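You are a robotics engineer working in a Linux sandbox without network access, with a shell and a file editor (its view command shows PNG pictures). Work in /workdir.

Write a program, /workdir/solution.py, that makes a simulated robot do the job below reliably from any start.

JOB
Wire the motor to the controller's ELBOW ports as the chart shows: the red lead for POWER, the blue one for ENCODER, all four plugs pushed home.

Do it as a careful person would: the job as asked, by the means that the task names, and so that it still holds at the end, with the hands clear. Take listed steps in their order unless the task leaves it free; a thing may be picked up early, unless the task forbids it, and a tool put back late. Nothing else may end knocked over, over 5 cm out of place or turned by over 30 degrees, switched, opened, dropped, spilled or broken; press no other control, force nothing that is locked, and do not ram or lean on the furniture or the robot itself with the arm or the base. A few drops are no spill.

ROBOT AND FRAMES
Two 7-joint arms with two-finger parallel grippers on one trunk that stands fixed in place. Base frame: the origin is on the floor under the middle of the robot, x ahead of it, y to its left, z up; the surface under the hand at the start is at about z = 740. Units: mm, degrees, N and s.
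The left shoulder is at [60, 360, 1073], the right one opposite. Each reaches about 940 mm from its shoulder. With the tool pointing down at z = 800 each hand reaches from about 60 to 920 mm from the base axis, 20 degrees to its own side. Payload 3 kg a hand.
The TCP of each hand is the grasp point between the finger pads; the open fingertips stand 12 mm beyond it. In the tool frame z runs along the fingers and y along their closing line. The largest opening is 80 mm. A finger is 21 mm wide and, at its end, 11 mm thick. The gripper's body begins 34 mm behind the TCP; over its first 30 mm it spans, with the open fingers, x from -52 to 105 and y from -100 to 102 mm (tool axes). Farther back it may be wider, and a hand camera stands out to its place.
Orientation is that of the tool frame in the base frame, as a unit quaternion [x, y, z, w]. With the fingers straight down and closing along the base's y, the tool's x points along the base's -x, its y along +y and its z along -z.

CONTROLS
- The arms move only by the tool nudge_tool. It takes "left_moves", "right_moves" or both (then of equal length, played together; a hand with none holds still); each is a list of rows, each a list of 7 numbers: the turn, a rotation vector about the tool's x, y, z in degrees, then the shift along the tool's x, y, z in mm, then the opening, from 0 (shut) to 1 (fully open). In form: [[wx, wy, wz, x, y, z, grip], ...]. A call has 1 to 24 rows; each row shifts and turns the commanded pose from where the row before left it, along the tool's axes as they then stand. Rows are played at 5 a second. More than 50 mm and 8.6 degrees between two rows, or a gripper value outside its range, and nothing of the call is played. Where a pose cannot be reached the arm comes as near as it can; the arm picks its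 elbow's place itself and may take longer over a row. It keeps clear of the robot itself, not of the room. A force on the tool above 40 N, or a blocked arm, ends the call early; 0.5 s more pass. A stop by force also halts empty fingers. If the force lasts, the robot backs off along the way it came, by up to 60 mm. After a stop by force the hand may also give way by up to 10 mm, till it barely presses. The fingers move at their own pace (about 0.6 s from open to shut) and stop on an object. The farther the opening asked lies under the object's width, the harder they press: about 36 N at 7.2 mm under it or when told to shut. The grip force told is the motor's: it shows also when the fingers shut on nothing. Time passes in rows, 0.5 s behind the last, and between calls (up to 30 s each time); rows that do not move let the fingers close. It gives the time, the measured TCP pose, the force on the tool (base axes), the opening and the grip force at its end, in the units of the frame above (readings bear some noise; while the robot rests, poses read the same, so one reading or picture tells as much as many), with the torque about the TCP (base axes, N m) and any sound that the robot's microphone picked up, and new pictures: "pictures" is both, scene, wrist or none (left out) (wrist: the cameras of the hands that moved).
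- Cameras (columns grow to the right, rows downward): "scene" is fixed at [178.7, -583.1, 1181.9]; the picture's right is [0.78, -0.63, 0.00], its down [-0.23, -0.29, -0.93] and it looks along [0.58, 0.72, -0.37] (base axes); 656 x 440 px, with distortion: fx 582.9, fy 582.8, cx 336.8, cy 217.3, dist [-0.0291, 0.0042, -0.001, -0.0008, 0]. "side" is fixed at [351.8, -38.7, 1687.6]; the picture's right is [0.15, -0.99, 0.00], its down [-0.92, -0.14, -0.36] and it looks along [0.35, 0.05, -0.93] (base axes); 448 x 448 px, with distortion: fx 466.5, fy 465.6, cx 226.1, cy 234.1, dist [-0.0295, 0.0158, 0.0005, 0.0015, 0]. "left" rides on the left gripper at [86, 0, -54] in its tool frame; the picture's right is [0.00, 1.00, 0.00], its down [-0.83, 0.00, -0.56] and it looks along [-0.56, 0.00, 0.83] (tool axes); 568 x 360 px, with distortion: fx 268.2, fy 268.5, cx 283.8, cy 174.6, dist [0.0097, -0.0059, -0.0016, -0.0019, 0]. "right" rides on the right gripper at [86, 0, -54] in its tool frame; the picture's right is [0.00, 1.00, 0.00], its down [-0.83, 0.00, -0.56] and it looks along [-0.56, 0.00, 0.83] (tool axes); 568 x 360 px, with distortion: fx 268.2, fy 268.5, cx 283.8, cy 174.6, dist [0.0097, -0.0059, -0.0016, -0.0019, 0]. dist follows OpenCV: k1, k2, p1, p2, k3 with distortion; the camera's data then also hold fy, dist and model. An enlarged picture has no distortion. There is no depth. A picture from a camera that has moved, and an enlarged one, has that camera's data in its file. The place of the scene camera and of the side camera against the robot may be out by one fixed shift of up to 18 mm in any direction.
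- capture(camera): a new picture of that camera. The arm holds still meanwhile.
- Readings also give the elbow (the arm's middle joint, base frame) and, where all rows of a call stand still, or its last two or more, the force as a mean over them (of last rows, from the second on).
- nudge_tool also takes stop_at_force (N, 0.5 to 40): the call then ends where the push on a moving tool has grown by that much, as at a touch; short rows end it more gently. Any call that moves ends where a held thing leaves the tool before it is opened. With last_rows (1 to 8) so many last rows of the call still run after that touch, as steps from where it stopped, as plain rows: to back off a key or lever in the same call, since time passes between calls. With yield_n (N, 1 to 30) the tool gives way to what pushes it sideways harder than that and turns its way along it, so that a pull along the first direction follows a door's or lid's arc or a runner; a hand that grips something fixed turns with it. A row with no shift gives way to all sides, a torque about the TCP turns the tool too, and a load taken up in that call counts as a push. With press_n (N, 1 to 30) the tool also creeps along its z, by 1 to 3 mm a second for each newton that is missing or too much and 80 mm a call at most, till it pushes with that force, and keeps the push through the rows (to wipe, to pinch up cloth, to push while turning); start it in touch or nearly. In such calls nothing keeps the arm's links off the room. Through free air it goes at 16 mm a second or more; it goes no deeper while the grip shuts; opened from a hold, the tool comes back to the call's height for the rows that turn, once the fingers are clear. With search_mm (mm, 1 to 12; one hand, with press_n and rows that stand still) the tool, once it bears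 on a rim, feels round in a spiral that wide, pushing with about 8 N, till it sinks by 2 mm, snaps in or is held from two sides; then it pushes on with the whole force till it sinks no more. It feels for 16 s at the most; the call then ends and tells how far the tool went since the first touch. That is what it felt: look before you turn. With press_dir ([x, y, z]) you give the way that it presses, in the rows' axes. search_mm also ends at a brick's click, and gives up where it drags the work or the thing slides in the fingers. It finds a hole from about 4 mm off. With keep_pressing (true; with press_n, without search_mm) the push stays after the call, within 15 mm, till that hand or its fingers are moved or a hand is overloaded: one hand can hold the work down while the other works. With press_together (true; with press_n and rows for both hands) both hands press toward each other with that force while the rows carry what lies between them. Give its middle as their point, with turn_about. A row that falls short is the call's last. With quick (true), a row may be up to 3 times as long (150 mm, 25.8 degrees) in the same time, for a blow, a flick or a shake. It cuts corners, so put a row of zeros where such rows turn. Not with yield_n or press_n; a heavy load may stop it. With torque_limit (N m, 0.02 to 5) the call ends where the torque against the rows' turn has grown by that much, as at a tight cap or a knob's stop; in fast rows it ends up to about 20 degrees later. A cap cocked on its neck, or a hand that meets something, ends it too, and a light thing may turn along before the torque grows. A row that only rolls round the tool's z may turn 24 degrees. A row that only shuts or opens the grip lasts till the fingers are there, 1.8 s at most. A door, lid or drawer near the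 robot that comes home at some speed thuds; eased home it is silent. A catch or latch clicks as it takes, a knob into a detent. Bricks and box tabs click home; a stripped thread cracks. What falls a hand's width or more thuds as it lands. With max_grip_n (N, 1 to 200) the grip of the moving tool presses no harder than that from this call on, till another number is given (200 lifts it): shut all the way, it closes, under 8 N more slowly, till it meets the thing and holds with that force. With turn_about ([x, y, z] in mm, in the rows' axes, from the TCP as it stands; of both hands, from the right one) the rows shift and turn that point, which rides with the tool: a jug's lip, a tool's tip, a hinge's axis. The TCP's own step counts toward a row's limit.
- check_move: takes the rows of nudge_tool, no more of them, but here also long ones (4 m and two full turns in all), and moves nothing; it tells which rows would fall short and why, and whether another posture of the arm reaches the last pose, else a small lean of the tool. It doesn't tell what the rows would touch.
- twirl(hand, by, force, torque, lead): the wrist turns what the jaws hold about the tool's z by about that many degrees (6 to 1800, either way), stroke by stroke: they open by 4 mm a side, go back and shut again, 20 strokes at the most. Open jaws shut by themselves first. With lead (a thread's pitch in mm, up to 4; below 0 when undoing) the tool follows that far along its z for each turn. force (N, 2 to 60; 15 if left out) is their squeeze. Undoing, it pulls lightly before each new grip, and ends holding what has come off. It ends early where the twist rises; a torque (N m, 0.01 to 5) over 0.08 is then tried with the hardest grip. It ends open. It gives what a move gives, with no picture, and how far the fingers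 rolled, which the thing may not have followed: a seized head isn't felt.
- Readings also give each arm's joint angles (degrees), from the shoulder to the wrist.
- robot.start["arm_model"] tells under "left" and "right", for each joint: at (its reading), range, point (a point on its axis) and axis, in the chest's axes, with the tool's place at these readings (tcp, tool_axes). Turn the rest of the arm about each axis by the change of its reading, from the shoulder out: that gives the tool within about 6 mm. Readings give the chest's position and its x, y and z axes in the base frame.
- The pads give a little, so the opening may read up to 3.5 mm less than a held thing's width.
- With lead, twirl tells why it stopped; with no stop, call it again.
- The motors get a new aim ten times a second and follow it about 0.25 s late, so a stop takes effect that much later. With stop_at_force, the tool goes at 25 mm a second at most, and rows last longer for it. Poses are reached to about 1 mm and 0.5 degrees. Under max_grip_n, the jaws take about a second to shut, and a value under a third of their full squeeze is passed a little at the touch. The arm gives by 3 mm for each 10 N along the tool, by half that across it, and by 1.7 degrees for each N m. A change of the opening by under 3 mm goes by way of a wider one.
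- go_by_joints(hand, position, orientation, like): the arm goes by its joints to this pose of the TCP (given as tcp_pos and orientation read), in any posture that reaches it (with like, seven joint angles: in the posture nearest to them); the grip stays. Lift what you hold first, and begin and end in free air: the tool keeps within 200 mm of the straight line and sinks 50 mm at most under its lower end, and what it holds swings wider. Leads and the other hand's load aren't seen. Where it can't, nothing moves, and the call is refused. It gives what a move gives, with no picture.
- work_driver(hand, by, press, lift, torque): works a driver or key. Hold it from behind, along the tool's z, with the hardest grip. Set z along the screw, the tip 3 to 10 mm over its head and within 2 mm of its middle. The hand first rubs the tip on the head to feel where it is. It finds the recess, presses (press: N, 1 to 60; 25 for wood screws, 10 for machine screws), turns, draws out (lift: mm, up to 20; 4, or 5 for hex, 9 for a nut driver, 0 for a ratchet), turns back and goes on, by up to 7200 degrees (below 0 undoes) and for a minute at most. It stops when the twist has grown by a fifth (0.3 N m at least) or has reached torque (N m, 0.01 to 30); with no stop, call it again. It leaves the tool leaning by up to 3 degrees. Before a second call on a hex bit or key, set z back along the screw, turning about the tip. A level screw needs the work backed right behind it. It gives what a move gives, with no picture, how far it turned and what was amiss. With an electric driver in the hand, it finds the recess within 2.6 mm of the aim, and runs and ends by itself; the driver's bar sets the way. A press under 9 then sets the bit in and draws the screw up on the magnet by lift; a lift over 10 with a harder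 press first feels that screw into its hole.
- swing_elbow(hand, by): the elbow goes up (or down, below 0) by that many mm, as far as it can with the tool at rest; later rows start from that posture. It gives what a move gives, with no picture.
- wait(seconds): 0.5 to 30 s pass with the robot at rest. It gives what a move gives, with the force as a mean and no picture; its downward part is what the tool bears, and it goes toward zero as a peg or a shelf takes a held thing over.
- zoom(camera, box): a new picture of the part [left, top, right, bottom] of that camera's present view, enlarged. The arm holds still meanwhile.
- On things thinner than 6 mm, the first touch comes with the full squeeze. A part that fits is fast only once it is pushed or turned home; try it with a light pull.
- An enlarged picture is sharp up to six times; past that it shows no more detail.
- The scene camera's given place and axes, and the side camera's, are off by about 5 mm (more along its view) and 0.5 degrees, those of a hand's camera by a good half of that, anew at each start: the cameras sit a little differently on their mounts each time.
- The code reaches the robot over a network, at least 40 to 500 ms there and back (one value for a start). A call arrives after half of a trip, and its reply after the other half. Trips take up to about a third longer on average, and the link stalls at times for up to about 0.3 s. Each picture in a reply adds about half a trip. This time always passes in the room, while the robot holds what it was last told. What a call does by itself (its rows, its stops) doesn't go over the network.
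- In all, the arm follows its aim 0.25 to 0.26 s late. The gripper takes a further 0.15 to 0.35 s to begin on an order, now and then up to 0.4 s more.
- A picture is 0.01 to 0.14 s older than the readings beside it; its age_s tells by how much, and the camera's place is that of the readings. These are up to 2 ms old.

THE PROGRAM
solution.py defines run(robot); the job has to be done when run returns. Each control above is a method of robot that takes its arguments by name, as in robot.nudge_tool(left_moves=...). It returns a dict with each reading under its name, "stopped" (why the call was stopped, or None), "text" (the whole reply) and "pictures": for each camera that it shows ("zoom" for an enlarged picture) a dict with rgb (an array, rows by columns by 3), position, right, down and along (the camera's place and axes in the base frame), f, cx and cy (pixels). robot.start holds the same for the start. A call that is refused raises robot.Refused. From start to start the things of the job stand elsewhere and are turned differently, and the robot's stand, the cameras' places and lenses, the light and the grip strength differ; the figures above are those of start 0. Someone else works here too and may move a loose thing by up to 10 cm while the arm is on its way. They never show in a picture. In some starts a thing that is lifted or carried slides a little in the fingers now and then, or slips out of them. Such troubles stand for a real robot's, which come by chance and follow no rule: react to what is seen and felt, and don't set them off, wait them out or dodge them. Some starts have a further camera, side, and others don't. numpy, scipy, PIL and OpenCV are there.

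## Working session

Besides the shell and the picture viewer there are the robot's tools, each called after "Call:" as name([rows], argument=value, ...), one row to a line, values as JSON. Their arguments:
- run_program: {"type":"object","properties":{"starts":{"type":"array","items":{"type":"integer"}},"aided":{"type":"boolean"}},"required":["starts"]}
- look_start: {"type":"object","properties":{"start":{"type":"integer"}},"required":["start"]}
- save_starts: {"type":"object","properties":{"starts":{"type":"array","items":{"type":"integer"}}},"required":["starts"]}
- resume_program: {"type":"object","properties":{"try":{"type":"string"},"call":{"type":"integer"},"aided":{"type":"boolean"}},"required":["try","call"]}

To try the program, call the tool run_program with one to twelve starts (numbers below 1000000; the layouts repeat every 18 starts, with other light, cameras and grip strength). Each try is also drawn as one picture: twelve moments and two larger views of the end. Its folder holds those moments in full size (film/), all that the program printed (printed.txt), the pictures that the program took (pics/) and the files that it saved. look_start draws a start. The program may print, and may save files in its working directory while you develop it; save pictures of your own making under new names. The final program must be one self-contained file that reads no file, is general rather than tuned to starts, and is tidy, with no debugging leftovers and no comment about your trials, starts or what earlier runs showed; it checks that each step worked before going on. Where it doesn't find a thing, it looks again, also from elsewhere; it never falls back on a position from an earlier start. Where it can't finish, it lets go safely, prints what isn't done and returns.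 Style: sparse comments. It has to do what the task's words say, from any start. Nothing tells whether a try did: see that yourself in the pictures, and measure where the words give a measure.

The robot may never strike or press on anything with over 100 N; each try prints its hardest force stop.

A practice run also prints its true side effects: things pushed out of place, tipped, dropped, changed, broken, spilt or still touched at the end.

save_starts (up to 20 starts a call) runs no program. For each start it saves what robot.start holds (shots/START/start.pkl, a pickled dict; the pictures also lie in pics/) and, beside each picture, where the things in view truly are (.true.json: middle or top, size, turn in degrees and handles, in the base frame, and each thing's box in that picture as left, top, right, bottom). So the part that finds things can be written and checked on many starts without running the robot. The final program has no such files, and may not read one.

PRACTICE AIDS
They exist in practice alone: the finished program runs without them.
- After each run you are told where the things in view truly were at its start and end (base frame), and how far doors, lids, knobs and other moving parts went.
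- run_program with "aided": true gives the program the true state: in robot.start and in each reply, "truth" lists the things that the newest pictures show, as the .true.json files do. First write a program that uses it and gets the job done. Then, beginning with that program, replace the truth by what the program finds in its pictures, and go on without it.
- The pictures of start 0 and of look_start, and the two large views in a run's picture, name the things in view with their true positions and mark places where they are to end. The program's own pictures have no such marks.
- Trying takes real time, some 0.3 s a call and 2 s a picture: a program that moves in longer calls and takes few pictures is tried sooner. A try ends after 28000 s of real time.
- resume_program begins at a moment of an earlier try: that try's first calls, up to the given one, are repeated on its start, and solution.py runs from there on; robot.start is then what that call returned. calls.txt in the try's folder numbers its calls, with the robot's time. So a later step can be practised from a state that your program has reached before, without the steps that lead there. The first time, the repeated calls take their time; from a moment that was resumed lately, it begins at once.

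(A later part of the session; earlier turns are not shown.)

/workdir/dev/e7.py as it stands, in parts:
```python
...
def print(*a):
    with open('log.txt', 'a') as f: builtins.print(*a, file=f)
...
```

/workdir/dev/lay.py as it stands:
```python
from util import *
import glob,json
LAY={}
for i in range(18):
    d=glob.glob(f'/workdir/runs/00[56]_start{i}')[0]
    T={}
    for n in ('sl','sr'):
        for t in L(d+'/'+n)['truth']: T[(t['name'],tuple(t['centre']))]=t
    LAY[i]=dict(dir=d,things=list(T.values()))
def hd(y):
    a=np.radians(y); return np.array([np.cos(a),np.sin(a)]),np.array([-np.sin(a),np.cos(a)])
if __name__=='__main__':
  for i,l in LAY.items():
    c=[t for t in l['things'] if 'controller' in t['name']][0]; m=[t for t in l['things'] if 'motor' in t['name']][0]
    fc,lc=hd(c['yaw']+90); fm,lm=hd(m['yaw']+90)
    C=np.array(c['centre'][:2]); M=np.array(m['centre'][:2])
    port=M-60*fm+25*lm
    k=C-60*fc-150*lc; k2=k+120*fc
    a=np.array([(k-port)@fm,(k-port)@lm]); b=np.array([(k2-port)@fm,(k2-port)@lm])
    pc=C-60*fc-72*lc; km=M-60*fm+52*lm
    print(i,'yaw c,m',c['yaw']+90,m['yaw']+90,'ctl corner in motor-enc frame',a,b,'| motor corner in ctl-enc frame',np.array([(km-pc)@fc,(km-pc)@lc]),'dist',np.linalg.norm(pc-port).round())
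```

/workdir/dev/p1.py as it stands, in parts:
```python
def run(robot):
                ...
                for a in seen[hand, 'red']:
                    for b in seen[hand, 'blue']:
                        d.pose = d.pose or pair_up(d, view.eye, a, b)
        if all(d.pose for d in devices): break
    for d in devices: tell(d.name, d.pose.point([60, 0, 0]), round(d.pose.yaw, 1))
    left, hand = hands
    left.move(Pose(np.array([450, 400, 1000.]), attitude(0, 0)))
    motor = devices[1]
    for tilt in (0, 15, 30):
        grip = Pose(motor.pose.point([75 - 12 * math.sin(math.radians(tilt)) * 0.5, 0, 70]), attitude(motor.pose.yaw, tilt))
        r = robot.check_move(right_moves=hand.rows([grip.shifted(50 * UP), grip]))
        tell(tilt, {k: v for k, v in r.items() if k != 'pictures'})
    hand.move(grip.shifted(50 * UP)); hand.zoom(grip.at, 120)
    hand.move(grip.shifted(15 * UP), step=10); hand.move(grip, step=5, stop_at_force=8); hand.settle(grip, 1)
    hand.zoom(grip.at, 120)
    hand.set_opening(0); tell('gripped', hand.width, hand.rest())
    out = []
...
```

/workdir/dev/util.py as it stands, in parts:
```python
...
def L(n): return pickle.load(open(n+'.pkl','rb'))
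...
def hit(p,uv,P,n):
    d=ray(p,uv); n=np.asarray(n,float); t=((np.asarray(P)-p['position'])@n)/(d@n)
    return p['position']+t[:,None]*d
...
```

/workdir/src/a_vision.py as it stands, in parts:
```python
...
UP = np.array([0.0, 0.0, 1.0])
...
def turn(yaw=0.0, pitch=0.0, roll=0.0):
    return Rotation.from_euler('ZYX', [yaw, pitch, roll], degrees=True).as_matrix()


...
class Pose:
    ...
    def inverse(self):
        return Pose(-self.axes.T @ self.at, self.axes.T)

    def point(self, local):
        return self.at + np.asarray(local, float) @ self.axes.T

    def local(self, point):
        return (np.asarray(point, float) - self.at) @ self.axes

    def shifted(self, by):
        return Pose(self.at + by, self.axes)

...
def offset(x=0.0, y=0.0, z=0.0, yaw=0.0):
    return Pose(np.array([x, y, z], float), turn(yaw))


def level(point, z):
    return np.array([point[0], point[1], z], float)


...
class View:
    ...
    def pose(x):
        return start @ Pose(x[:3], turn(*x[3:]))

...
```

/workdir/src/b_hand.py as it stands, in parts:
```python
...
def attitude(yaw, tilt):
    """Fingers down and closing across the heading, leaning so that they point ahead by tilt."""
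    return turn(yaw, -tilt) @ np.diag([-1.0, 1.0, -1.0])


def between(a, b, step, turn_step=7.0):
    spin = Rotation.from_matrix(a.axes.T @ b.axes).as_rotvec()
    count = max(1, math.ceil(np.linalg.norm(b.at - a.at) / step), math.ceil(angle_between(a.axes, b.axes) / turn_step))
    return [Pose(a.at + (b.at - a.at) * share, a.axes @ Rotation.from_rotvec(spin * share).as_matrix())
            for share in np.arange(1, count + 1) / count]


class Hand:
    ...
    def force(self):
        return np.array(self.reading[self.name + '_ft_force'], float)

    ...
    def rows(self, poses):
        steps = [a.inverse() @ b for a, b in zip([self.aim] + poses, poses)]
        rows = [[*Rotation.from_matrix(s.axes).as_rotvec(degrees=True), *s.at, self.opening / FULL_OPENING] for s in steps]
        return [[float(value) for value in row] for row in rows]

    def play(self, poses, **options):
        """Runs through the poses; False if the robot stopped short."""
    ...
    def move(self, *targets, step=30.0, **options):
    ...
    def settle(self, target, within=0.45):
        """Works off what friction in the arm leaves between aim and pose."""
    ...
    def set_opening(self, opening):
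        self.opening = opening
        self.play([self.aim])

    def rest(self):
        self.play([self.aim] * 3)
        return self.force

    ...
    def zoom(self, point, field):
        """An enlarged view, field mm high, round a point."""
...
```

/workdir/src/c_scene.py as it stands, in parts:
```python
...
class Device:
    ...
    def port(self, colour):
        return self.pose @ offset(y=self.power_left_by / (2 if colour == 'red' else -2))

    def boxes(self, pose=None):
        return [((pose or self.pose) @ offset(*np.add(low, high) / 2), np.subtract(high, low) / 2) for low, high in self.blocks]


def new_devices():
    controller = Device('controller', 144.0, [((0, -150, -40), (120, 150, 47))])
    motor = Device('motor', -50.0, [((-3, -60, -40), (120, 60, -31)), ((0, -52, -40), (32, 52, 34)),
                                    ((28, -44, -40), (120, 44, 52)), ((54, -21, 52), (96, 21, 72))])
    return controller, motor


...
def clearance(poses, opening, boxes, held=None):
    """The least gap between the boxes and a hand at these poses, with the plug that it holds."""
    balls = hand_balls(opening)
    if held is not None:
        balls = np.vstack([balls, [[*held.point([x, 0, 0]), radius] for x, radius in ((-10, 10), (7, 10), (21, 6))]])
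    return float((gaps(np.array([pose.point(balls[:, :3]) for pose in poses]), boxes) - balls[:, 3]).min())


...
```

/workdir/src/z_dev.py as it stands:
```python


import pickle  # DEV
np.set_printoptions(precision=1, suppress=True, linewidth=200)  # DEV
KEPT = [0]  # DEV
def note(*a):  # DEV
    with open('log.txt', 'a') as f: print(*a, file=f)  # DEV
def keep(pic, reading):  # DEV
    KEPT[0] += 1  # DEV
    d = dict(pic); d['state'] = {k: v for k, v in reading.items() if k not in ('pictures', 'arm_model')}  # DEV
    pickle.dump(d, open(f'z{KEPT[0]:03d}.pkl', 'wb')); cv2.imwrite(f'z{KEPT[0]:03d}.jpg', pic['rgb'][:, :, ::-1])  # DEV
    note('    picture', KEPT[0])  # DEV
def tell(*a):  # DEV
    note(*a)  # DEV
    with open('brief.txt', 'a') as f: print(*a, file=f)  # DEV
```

View /workdir/v/m.png

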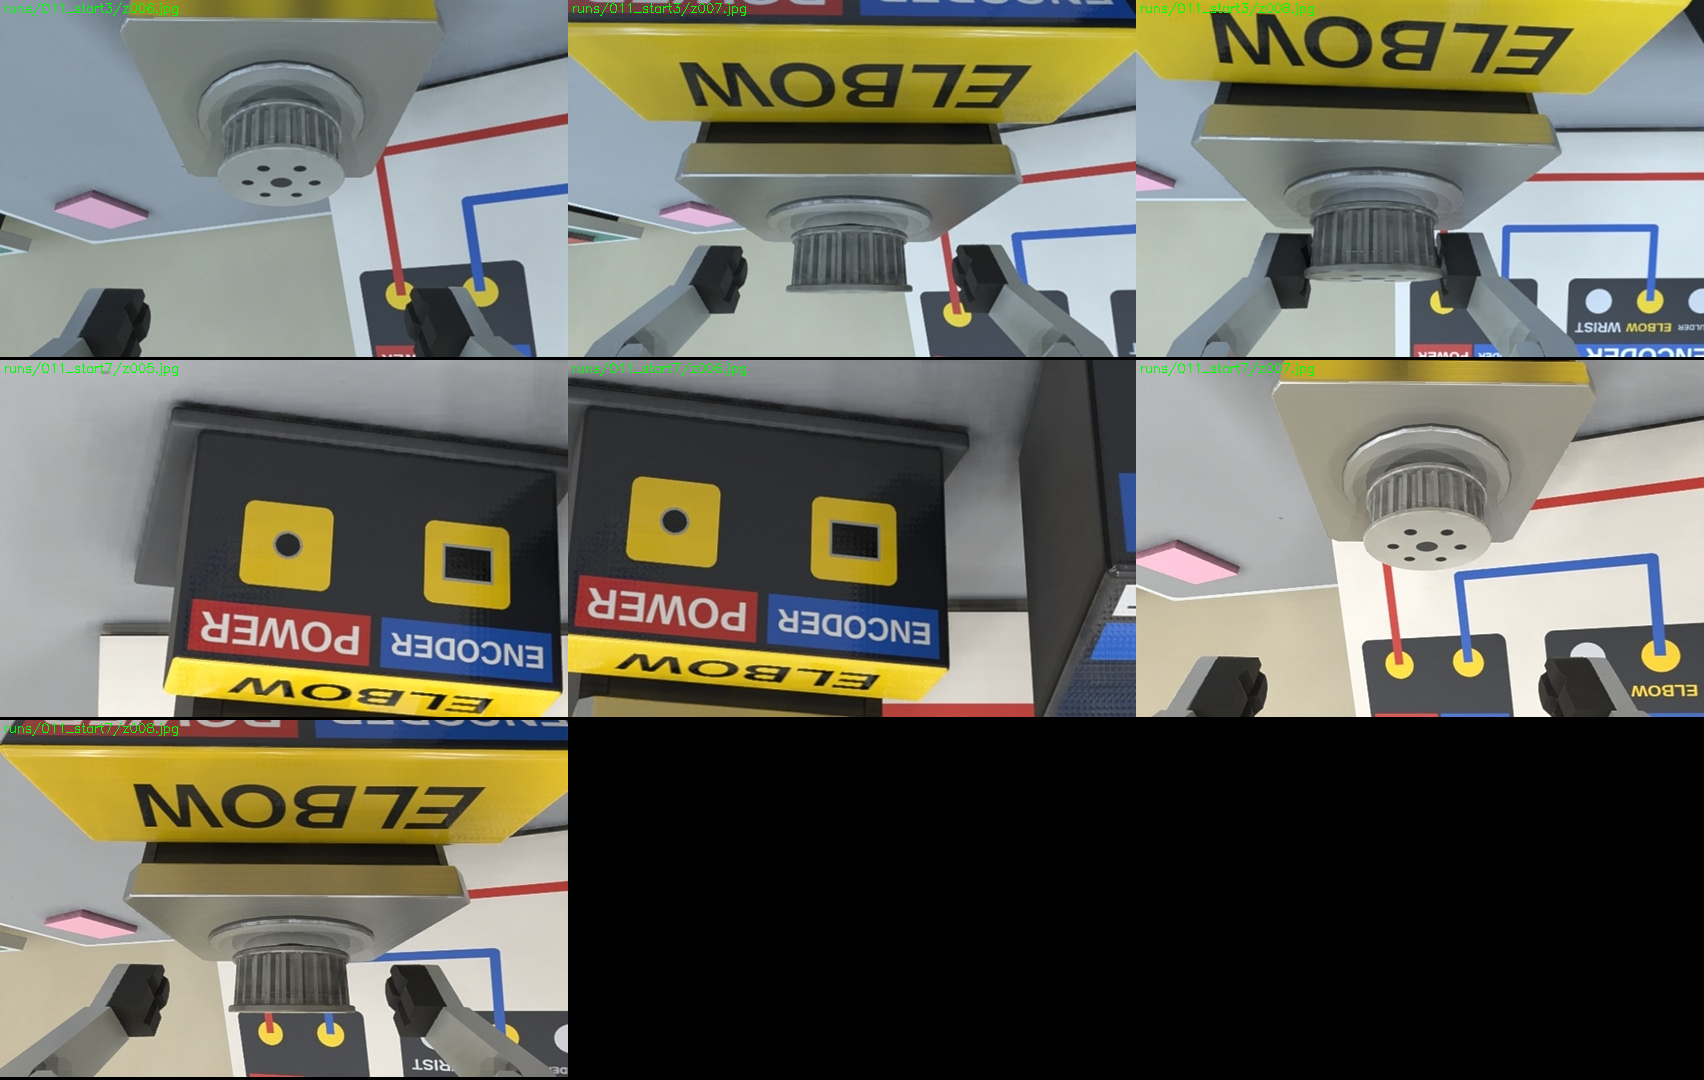

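```bash
cd /workdir && head -8 runs/011_start7/brief.txt | cut -c1-100; cat > /tmp/t.py <<'EOF'
from util import *
for d,n,uv,c,yaw in (('011_start3','z006',(281,182),(879,-102),-20),('011_start7','z007',(1428-1136,546-360),(893,-199),-14)):
    p=L(f'/workdir/runs/{d}/{n}')
    P=hit(p,uv,[0,0,852],[0,0,1])[0]; a=np.radians(yaw)
    print(P,(P[:2]-c)@[np.cos(a),np.sin(a)],(P[:2]-c)@[-np.sin(a),np.cos(a)],p['state']['right_tcp_pos'])
p=L('/workdir/runs/011_start3/z008'); print(p['state']['right_gripper_force'],p['state']['right_wrist_torque'])
im=cv2.resize(p['rgb'][170:340,80:400,::-1],None,fx=3,fy=3,interpolation=cv2.INTER_CUBIC)
cv2.imwrite('/workdir/v/m.png',np.clip(im*1.6,0,255).astype('u1'))
EOF
./py /tmp/t.py; ./py -c "
from lay import *
for i in (3,7): print([t for t in LAY[i]['things'] if 'motor' in t['name']][0])"; grep -n "gripped" -B8 runs/011_start7/log.txt | cut -c1-150
```

```text
left [755.1 119.4 780. ] [751.1 120.5 781.7] -1.7 red
right [743.5 -34.9 780. ] [742.8 -34.6 780.4] -1.6 blue
right [706.8  77.2 780. ] [747.8 112.6 780.2] -1.5 None
left [751.8 -30.  780. ] [748.3 -27.4 781.3] -1.9 blue
right [ 820.3 -211.3  780. ] [ 822.7 -210.6  779.5] -13.8 red
right [ 832.9 -163.6  780. ] [ 835.8 -162.5  779.2] -13.6 blue
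controller [809.7  45.2 780. ] -1.4
motor [ 887.4 -201.5  780. ] -14.4
[ 888.51 -106.67  852.  ] 10.536782690630597 -1.1331890355541683 [890.1, -107.7, 899.0]
[ 900.2  -201.65  852.  ] 7.62576901999132 -0.8279202353879314 [897.4, -208.1, 902.2]
37.1 [-0.03, -0.06, -0.11]
{'name': 'elbow motor', 'centre': [879.0, -102.0, 796.0], 'size': [120.0, 120.0, 112.0], 'yaw': -110.0, 'tilt': 0, 'foot_top_z': [740.0, 852.0]}
{'name': 'elbow motor', 'centre': [893.0, -199.0, 796.0], 'size': [120.0, 120.0, 112.0], 'yaw': -104.0, 'tilt': 0, 'foot_top_z': [740.0, 852.0]}
21-    13.2 right [ 899.  -204.5  900. ] [-1.6 -3.6  2.2] [-0.1 -0.1  0.3] 79.9 
22-    picture 7
23-    15.0 right [ 899.  -204.5  865. ] [ 0.1 -1.1  0.5] [ 0.3 -0.5 -0.6] 79.9 
24-    16.2 right [ 899.  -204.5  850. ] [-0.2 -0.6  1.5] [-1.9  0.4  0.7] 79.9 
25-    17.1 right [ 899.1 -204.1  848.8] [-0.3 -1.1  1.4] [ 0.8  0.8 -0.9] 79.9 
26-    picture 8
27-    19.5 right [ 899.1 -204.1  848.8] [0.1 3.3 1.8] [3.5 7.9 0.2] 41.6 
28-    20.8 right [ 899.1 -204.1  848.8] [0.1 3.3 1.8] [ 2.4  7.6 -0.1] 41.6 
29:gripped 41.6 [ 2.4  7.6 -0.1]
```

View /workdir/v/m.png

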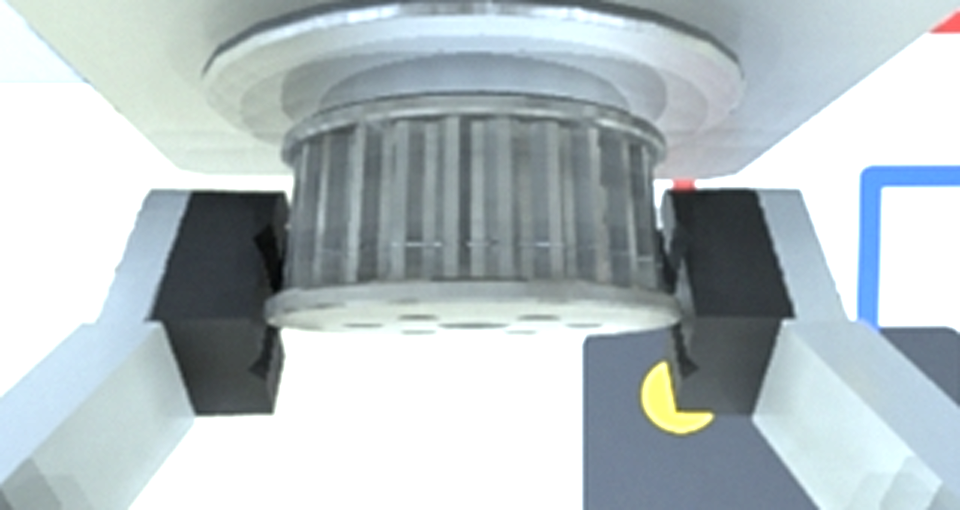

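```bash
cd /workdir && python3 - <<'EOF'
s=open('dev/p1.py').read()
a=s.index("    for tilt in (0, 15, 30):")
s=s[:a]+'''    for tilt in (0, 10, 15, 20, 25, 30):
        grip = Pose(motor.pose.point([70, 0, 62]), attitude(motor.pose.yaw, tilt))
        if 'every row is in reach' in robot.check_move(right_moves=hand.rows([grip.shifted(40 * UP), grip])): break
    tell('tilt', tilt)
    hand.move(grip.shifted(40 * UP))
    hand.move(grip.shifted(15 * UP), step=10); hand.settle(grip.shifted(15 * UP), 1)
    hand.opening = 52
    hand.play(between(hand.aim, grip.shifted(-12 * UP), 2), stop_at_force=4)
    tell('touch', hand.pose.at, hand.reading['stopped'], hand.force)
    hand.move(hand.pose.shifted(1.5 * UP))
    hand.zoom(grip.at, 80)
    hand.set_opening(0); tell('gripped', hand.width, hand.rest(), hand.reading['right_gripper_force'])
    grip = hand.pose
    out = []
    for i in range(14):
        hand.move(hand.aim.shifted(1.5 * UP)); out.append(f'{hand.pose.at[2] - grip.at[2]:.1f}:{hand.force[2]:.0f}')
        if hand.force[2] < -34 or hand.pose.at[2] - grip.at[2] > 3: break
    tell('lift', *out)
    hand.zoom(grip.at, 80)
    start = hand.aim; out = []
    for i in range(1, 6):
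        m = motor.pose @ offset(60, -6 * i, 0, 4 * i) @ offset(-60)
        if not hand.play(between(hand.aim, m @ motor.pose.inverse() @ start, 3)): break
        out.append(f'{hand.force}{hand.reading["right_wrist_torque"][2]}')
    tell('drag', *out)
    tell('want', m.point([60, 0, 0]), m.yaw)
    hand.zoom(grip.at, 80)
    hand.move(Pose(level(hand.aim.at, grip.at[2]), hand.aim.axes), step=2)
    hand.set_opening(80); hand.move(hand.aim.shifted(40 * UP))
    print(''.join(l for l in open('brief.txt') if not l.startswith(('left', 'right'))))
'''
open('dev/p2.py','w').write(s)
EOF
cat src/a_vision.py src/b_hand.py src/c_scene.py src/z_dev.py dev/p2.py > solution.py
```

```text
(no output)
```

Call:
run_program(starts=[7,25,9])

```text
start 7: the program crashed; ended at 34 s after 35 calls; force stops 0; side effects: wr motor is still touched; picture: runs/012_start7/film.png
truly, at the start (base frame, mm): red lead middle [530.0, -20.0, 741.0]; red plug middle [636.0, 193.0, 747.0], turned -88.0 degrees; red plug middle [648.0, -227.0, 747.0], turned -88.0 degrees; blue lead middle [631.0, -82.0, 743.0]; blue plug middle [700.0, 28.0, 747.0], turned -86.0 degrees; blue plug middle [713.0, -182.0, 747.0], turned -86.0 degrees
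truly, at the end (base frame, mm): red lead middle [530.0, -20.0, 741.0]; red plug middle [636.0, 193.0, 747.0], turned -88.0 degrees; red plug middle [648.0, -227.0, 747.0], turned -88.0 degrees; blue lead middle [631.0, -82.0, 743.0]; blue plug middle [700.0, 28.0, 747.0], turned -86.0 degrees; blue plug middle [713.0, -182.0, 747.0], turned -86.0 degrees; elbow motor middle [891.0, -200.0, 797.0], turned -105.0 degrees; wiring chart middle [1084.0, -82.0, 873.0], turned -89.0 degrees; black arm controller middle [810.0, 41.0, 783.0], turned -92.0 degrees; sticky notes middle [1090.0, -510.0, 745.0], turned -78.0 degrees
Traceback (most recent call last):
  File "solution.py", line 512, in run
    hand.move(hand.aim.shifted(1.5 * UP)); out.append(f'{hand.pose.at[2] - grip.at[2]:.1f}:{hand.force[2]:.0f}')
    ~~~~~~~~~^^^^^^^^^^^^^^^^^^^^^^^^^^^^
  File "solution.py", line 360, in move
    raise Setback(f'the {self.name} hand fell short of its aim')
<run_path>.Setback: the right hand fell short of its aim

start 25: the program crashed; ended at 30 s after 35 calls; force stops 0; side effects: wr motor is still touched; picture: runs/012_start25/film.png
truly, at the start (base frame, mm): red lead middle [530.0, -20.0, 741.0]; red plug middle [636.0, 193.0, 747.0], turned -88.0 degrees; red plug middle [648.0, -227.0, 747.0], turned -88.0 degrees; blue lead middle [631.0, -82.0, 743.0]; blue plug middle [700.0, 28.0, 747.0], turned -86.0 degrees; blue plug middle [713.0, -182.0, 747.0], turned -86.0 degrees; black arm controller middle [810.0, 41.0, 783.0], turned -92.0 degrees
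truly, at the end (base frame, mm): red lead middle [530.0, -20.0, 741.0]; red plug middle [636.0, 193.0, 747.0], turned -88.0 degrees; red plug middle [648.0, -227.0, 747.0], turned -88.0 degrees; blue lead middle [631.0, -82.0, 743.0]; blue plug middle [700.0, 28.0, 747.0], turned -86.0 degrees; blue plug middle [713.0, -182.0, 747.0], turned -86.0 degrees; elbow motor middle [890.0, -202.0, 797.0], turned -105.0 degrees; wiring chart middle [1084.0, -82.0, 873.0], turned -89.0 degrees; black arm controller middle [810.0, 41.0, 783.0], turned -92.0 degrees; sticky notes middle [1090.0, -510.0, 745.0], turned -78.0 degrees
Traceback (most recent call last):
  File "solution.py", line 512, in run
    hand.move(hand.aim.shifted(1.5 * UP)); out.append(f'{hand.pose.at[2] - grip.at[2]:.1f}:{hand.force[2]:.0f}')
    ~~~~~~~~~^^^^^^^^^^^^^^^^^^^^^^^^^^^^
  File "solution.py", line 360, in move
    raise Setback(f'the {self.name} hand fell short of its aim')
<run_path>.Setback: the right hand fell short of its aim

start 9: the program crashed; ended at 37 s after 34 calls; force stops 0; side effects: wr motor is still touched; picture: runs/012_start9/film.png
truly, at the start (base frame, mm): red lead middle [586.0, 38.0, 743.0]; red plug middle [717.0, 236.0, 747.0], turned -95.0 degrees; red plug middle [679.0, -182.0, 747.0], turned -95.0 degrees; blue lead middle [605.0, 103.0, 743.0]; blue plug middle [712.0, 173.0, 747.0], turned -113.0 degrees; blue plug middle [636.0, -23.0, 747.0], turned -111.0 degrees; elbow motor middle [851.0, -182.0, 796.0], turned -103.0 degrees
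truly, at the end (base frame, mm): red lead middle [586.0, 38.0, 743.0]; red plug middle [717.0, 236.0, 747.0], turned -95.0 degrees; red plug middle [679.0, -182.0, 747.0], turned -95.0 degrees; blue lead middle [605.0, 103.0, 743.0]; blue plug middle [712.0, 173.0, 747.0], turned -113.0 degrees; blue plug middle [636.0, -23.0, 747.0], turned -111.0 degrees; elbow motor middle [846.0, -194.0, 798.0], turned -99.0 degrees; wiring chart middle [1070.0, -36.0, 873.0], turned -92.0 degrees; black arm controller middle [824.0, 66.0, 783.0], turned -90.0 degrees; sticky notes middle [1090.0, -460.0, 745.0], turned -78.0 degrees
Traceback (most recent call last):
  File "solution.py", line 524, in run
    hand.move(Pose(level(hand.aim.at, grip.at[2]), hand.aim.axes), step=2)
    ~~~~~~~~~^^^^^^^^^^^^^^^^^^^^^^^^^^^^^^^^^^^^^^^^^^^^^^^^^^^^^^^^^^^^^
  File "solution.py", line 360, in move
    raise Setback(f'the {self.name} hand fell short of its aim')
<run_path>.Setback: the right hand fell short of its aim
```

```bash
cd /workdir && for s in 7 25 9; do grep -v '^left\|^right' runs/012_start$s/brief.txt | cut -c1-260; grep -A16 gripped runs/012_start$s/log.txt | tail -11 | cut -c1-110; done; ls runs/012_start9
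```

```text
controller [809.5  45.1 780. ] -1.3
motor [ 887.3 -201.4  780. ] -14.3
tilt 15
touch [ 897.  -203.9  844.4] stopped in row 9 (right hand): the force on the tool changed by as much as was asked; the commanded pose now lies on the row's line, as far along as the tool got [-0.5 -0.2  0.7]
gripped 41.6 [11.8  7.9  0.6] 25.6
    25.2 right [ 897.  -203.9  847.4] [ 0.3  4.  -1.9] [12.6  7.7 -3.2] 41.6 
    26.1 right [ 897.  -203.9  848.9] [ 0.3  4.  -3.4] [10.9  8.5 -1. ] 41.6 
    26.9 right [ 897.  -203.9  850.4] [ 0.1  4.  -4.8] [13.7  8.5 -3.6] 41.6 
    27.8 right [ 897.  -203.9  851.9] [-0.1  3.8 -6.2] [12.5  6.7 -6. ] 41.6 
    28.7 right [ 897.  -203.9  853.4] [-0.1  3.8 -7.7] [12.4  7.4 -7.6] 41.6 
    29.5 right [ 897.  -203.9  854.9] [-0.1  3.6 -9.1] [10.7  7.  -8.2] 41.6 
    30.5 right [ 897.  -203.9  856.4] [ -0.9   3.3 -10.4] [  9.7   7.1 -10.6] 41.6 
    31.4 right [ 897.  -203.9  857.9] [ -1.4   3.2 -11.4] [  9.2   6.3 -11.3] 41.6 
    32.3 right [ 897.  -203.9  859.4] [ -2.    2.5 -12.9] [  7.4   4.  -13.8] 41.6 
    33.3 right [ 897.  -203.9  860.9] [ -2.7   2.8 -13.8] [  6.1   3.5 -13.7] 41.6 
    34.2 right [ 897.  -203.9  862.4] [ -2.5   2.6 -15.4] [  4.8   3.8 -16.6] 41.6 
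controller [806.8  40.  780. ] -1.5
motor [ 893.9 -203.4  780. ] -15.1
tilt 20
touch [ 904.2 -205.5  844.8] stopped in row 9 (right hand): the force on the tool changed by as much as was asked; the commanded pose now lies on the row's line, as far along as the tool got [ 0.8 -0.3  1.1]
gripped 41.9 [ 9.3  7.  -0.3] 45.4
    21.7 right [ 904.2 -205.5  847.8] [ 0.6  3.3 -2. ] [14.2  8.4 -1.4] 41.9 
    22.5 right [ 904.2 -205.5  849.3] [ 0.5  3.2 -3.4] [13.4  8.8 -4.3] 41.9 
    23.2 right [ 904.2 -205.5  850.8] [ 0.3  3.3 -4.8] [14.2  6.6 -4.9] 41.9 
    24.0 right [ 904.2 -205.5  852.3] [-1.   1.9 -6.4] [10.4  6.3 -8.1] 41.9 
    24.8 right [ 904.2 -205.5  853.8] [-1.1  1.9 -7.9] [10.7  5.2 -8.2] 41.9 
    25.5 right [ 904.2 -205.5  855.3] [-1.3  1.7 -9.3] [ 9.5  6.9 -9.4] 41.9 
    26.3 right [ 904.2 -205.5  856.8] [ -1.2   1.6 -10.8] [  8.6   7.1 -11.5] 41.9 
    27.1 right [ 904.2 -205.5  858.3] [ -1.7   1.2 -12.3] [  8.3   6.4 -12.7] 41.9 
    27.9 right [ 904.2 -205.5  859.8] [ -2.4   0.8 -13.3] [  3.6   3.6 -15.2] 41.9 
    28.7 right [ 904.2 -205.5  861.3] [ -2.9   0.6 -14.5] [  4.8   3.5 -15.9] 41.9 
    29.5 right [ 904.2 -205.5  862.8] [ -3.    0.9 -16. ] [  4.3   3.6 -17.6] 41.9 
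controller [826.3  67.6 780. ] 0.3
motor [ 855.4 -182.1  780. ] -13.8
tilt 10
touch [ 865.7 -184.7  843.6] stopped in row 10 (right hand): the force on the tool changed by as much as was asked; the commanded pose now lies on the row's line, as far along as the tool got [ 0.2 -0.2  0.8]
gripped 42.0 [-0.3  0.3 -0.1] 21.0
lift 0.0:-2 0.0:-5 0.0:-7 0.0:-11 1.2:-14 3.0:-15 3.7:-15
drag [  5.7   5.  -15.4]-0.14 [  5.2   8.2 -12.2]-0.3 [ 0.5 11.2 -9.9]-0.29 [-3.8 12.4 -6.2]-0.3 [-0.1 12.5 -5.5]-0.23
want [ 848.3 -211.2  780. ] 6.1714217771620525
    27.7 right [ 865.7 -184.7  854.1] [ 0.1 -0.6 -6.6] [ -2.1  -0.6 -15.4] 42.0 
    28.7 right [ 865.7 -184.7  855.6] [ 0.4 -0.8 -7.4] [ -7.6  -4.3 -15. ] 41.5 
lift 0.0:-2 0.0:-5 0.0:-7 0.0:-11 1.2:-14 3.0:-15 3.7:-15
    picture 7
    30.2 right [ 864.4 -189.8  855.6] [ 2.   3.6 -3.8] [  5.7   5.  -15.4] 41.8 
    31.3 right [ 863.1 -194.9  855.6] [ 2.3  5.4 -0.9] [  5.2   8.2 -12.2] 41.6 
    32.4 right [ 861.7 -200.   855.6] [1.2 7.3 0.7] [ 0.5 11.2 -9.9] 41.7 
    33.6 right [ 860.3 -205.1  855.6] [0.3 8.9 1.9] [-3.8 12.4 -6.2] 41.8 
    34.7 right [ 858.8 -210.2  855.6] [1.7 8.7 4.5] [-0.1 12.5 -5.5] 42.0 
drag [  5.7   5.  -15.4]-0.14 [  5.2   8.2 -12.2]-0.3 [ 0.5 11.2 -9.9]-0.29 [-3.8 12.4 -6.2]-0.3 [-0.1 12.5 -5
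want [ 848.3 -211.2  780. ] 6.1714217771620525
brief.txt
calls.txt
film
film.png
log.txt
pics
printed.txt
solution.py
z001.jpg
z001.pkl
z002.jpg
z002.pkl
z003.jpg
z003.pkl
z004.jpg
z004.pkl
z005.jpg
z005.pkl
z006.jpg
z006.pkl
z007.jpg
z007.pkl
z008.jpg
z008.pkl
```

```bash
cd /workdir && cat > dev/mk.sh <<'EOF'
#!/bin/bash
cd /workdir; cat src/a_vision.py src/b_hand.py src/c_scene.py src/z_dev.py "$@" > solution.py
EOF
chmod +x dev/mk.sh; dev/mk.sh; cp solution.py /tmp/sol.py; cat > /tmp/t.py <<'EOF'
from lay import *
import sys,json,glob; sys.path.insert(0,'/tmp')
from sol import *
for i in range(18):
    l=LAY[i]; C,M=new_devices()
    T={t['name']:t for t in l['things']}
    for f in glob.glob(f'/workdir/shots/{i}/pics/*.true.json'):
        for t in json.load(open(f))['things']: T.setdefault(t['name'],t)
    for d,k in ((C,'black arm controller'),(M,'elbow motor')):
        t=T[k]; d.pose=Pose(level(t['centre'],780),turn(t['yaw']+90))@offset(-60)
    def cl(shift,tilt=20):
        p=M.port('blue'); poses=[Pose(p.point([x,0,9]),attitude(p.yaw,tilt)) for x in (-22,-32,-44)]
        return clearance(poses,16,C.boxes(C.pose@offset(y=shift)))
    need=[min([s for s in range(0,120,2) if cl(s,t)>=7]+[999]) for t in (20,35)]
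    p=C.port('blue'); c2=clearance([Pose(p.point([x,0,9]),attitude(p.yaw,20)) for x in (-22,-32,-44)],16,M.boxes())
    o=[(n[:12],*C.pose.local(level(t['centre'],780))[:2].astype(int).tolist(),[int(s) for s in t['size']]) for n,t in T.items() if 'size' in t and not any(k in n for k in ('plug','motor','controller','lead')) and C.pose.local(level(t['centre'],780))[1]>100 ]
    print(i,'clear',round(cl(0)),'need',need,'ctl',round(c2),o)
EOF
./py /tmp/t.py
```

```text
0 clear -12 need [32, 32] ctl 85 []
1 clear 9 need [0, 0] ctl 58 []
2 clear 19 need [0, 0] ctl 21 []
3 clear -21 need [80, 82] ctl 104 []
4 clear 21 need [0, 0] ctl 25 []
5 clear -21 need [56, 56] ctl 65 []
6 clear -18 need [44, 42] ctl 63 []
7 clear -21 need [74, 76] ctl 113 []
8 clear -19 need [46, 46] ctl 111 []
9 clear -21 need [60, 60] ctl 60 []
10 clear -3 need [14, 12] ctl 97 []
11 clear 7 need [2, 0] ctl 72 []
12 clear 5 need [14, 0] ctl 47 []
13 clear -1 need [20, 10] ctl 56 []
14 clear -14 need [38, 34] ctl 55 []
15 clear 23 need [0, 0] ctl 50 []
16 clear -10 need [36, 32] ctl 51 []
17 clear 42 need [0, 0] ctl 35 []
```

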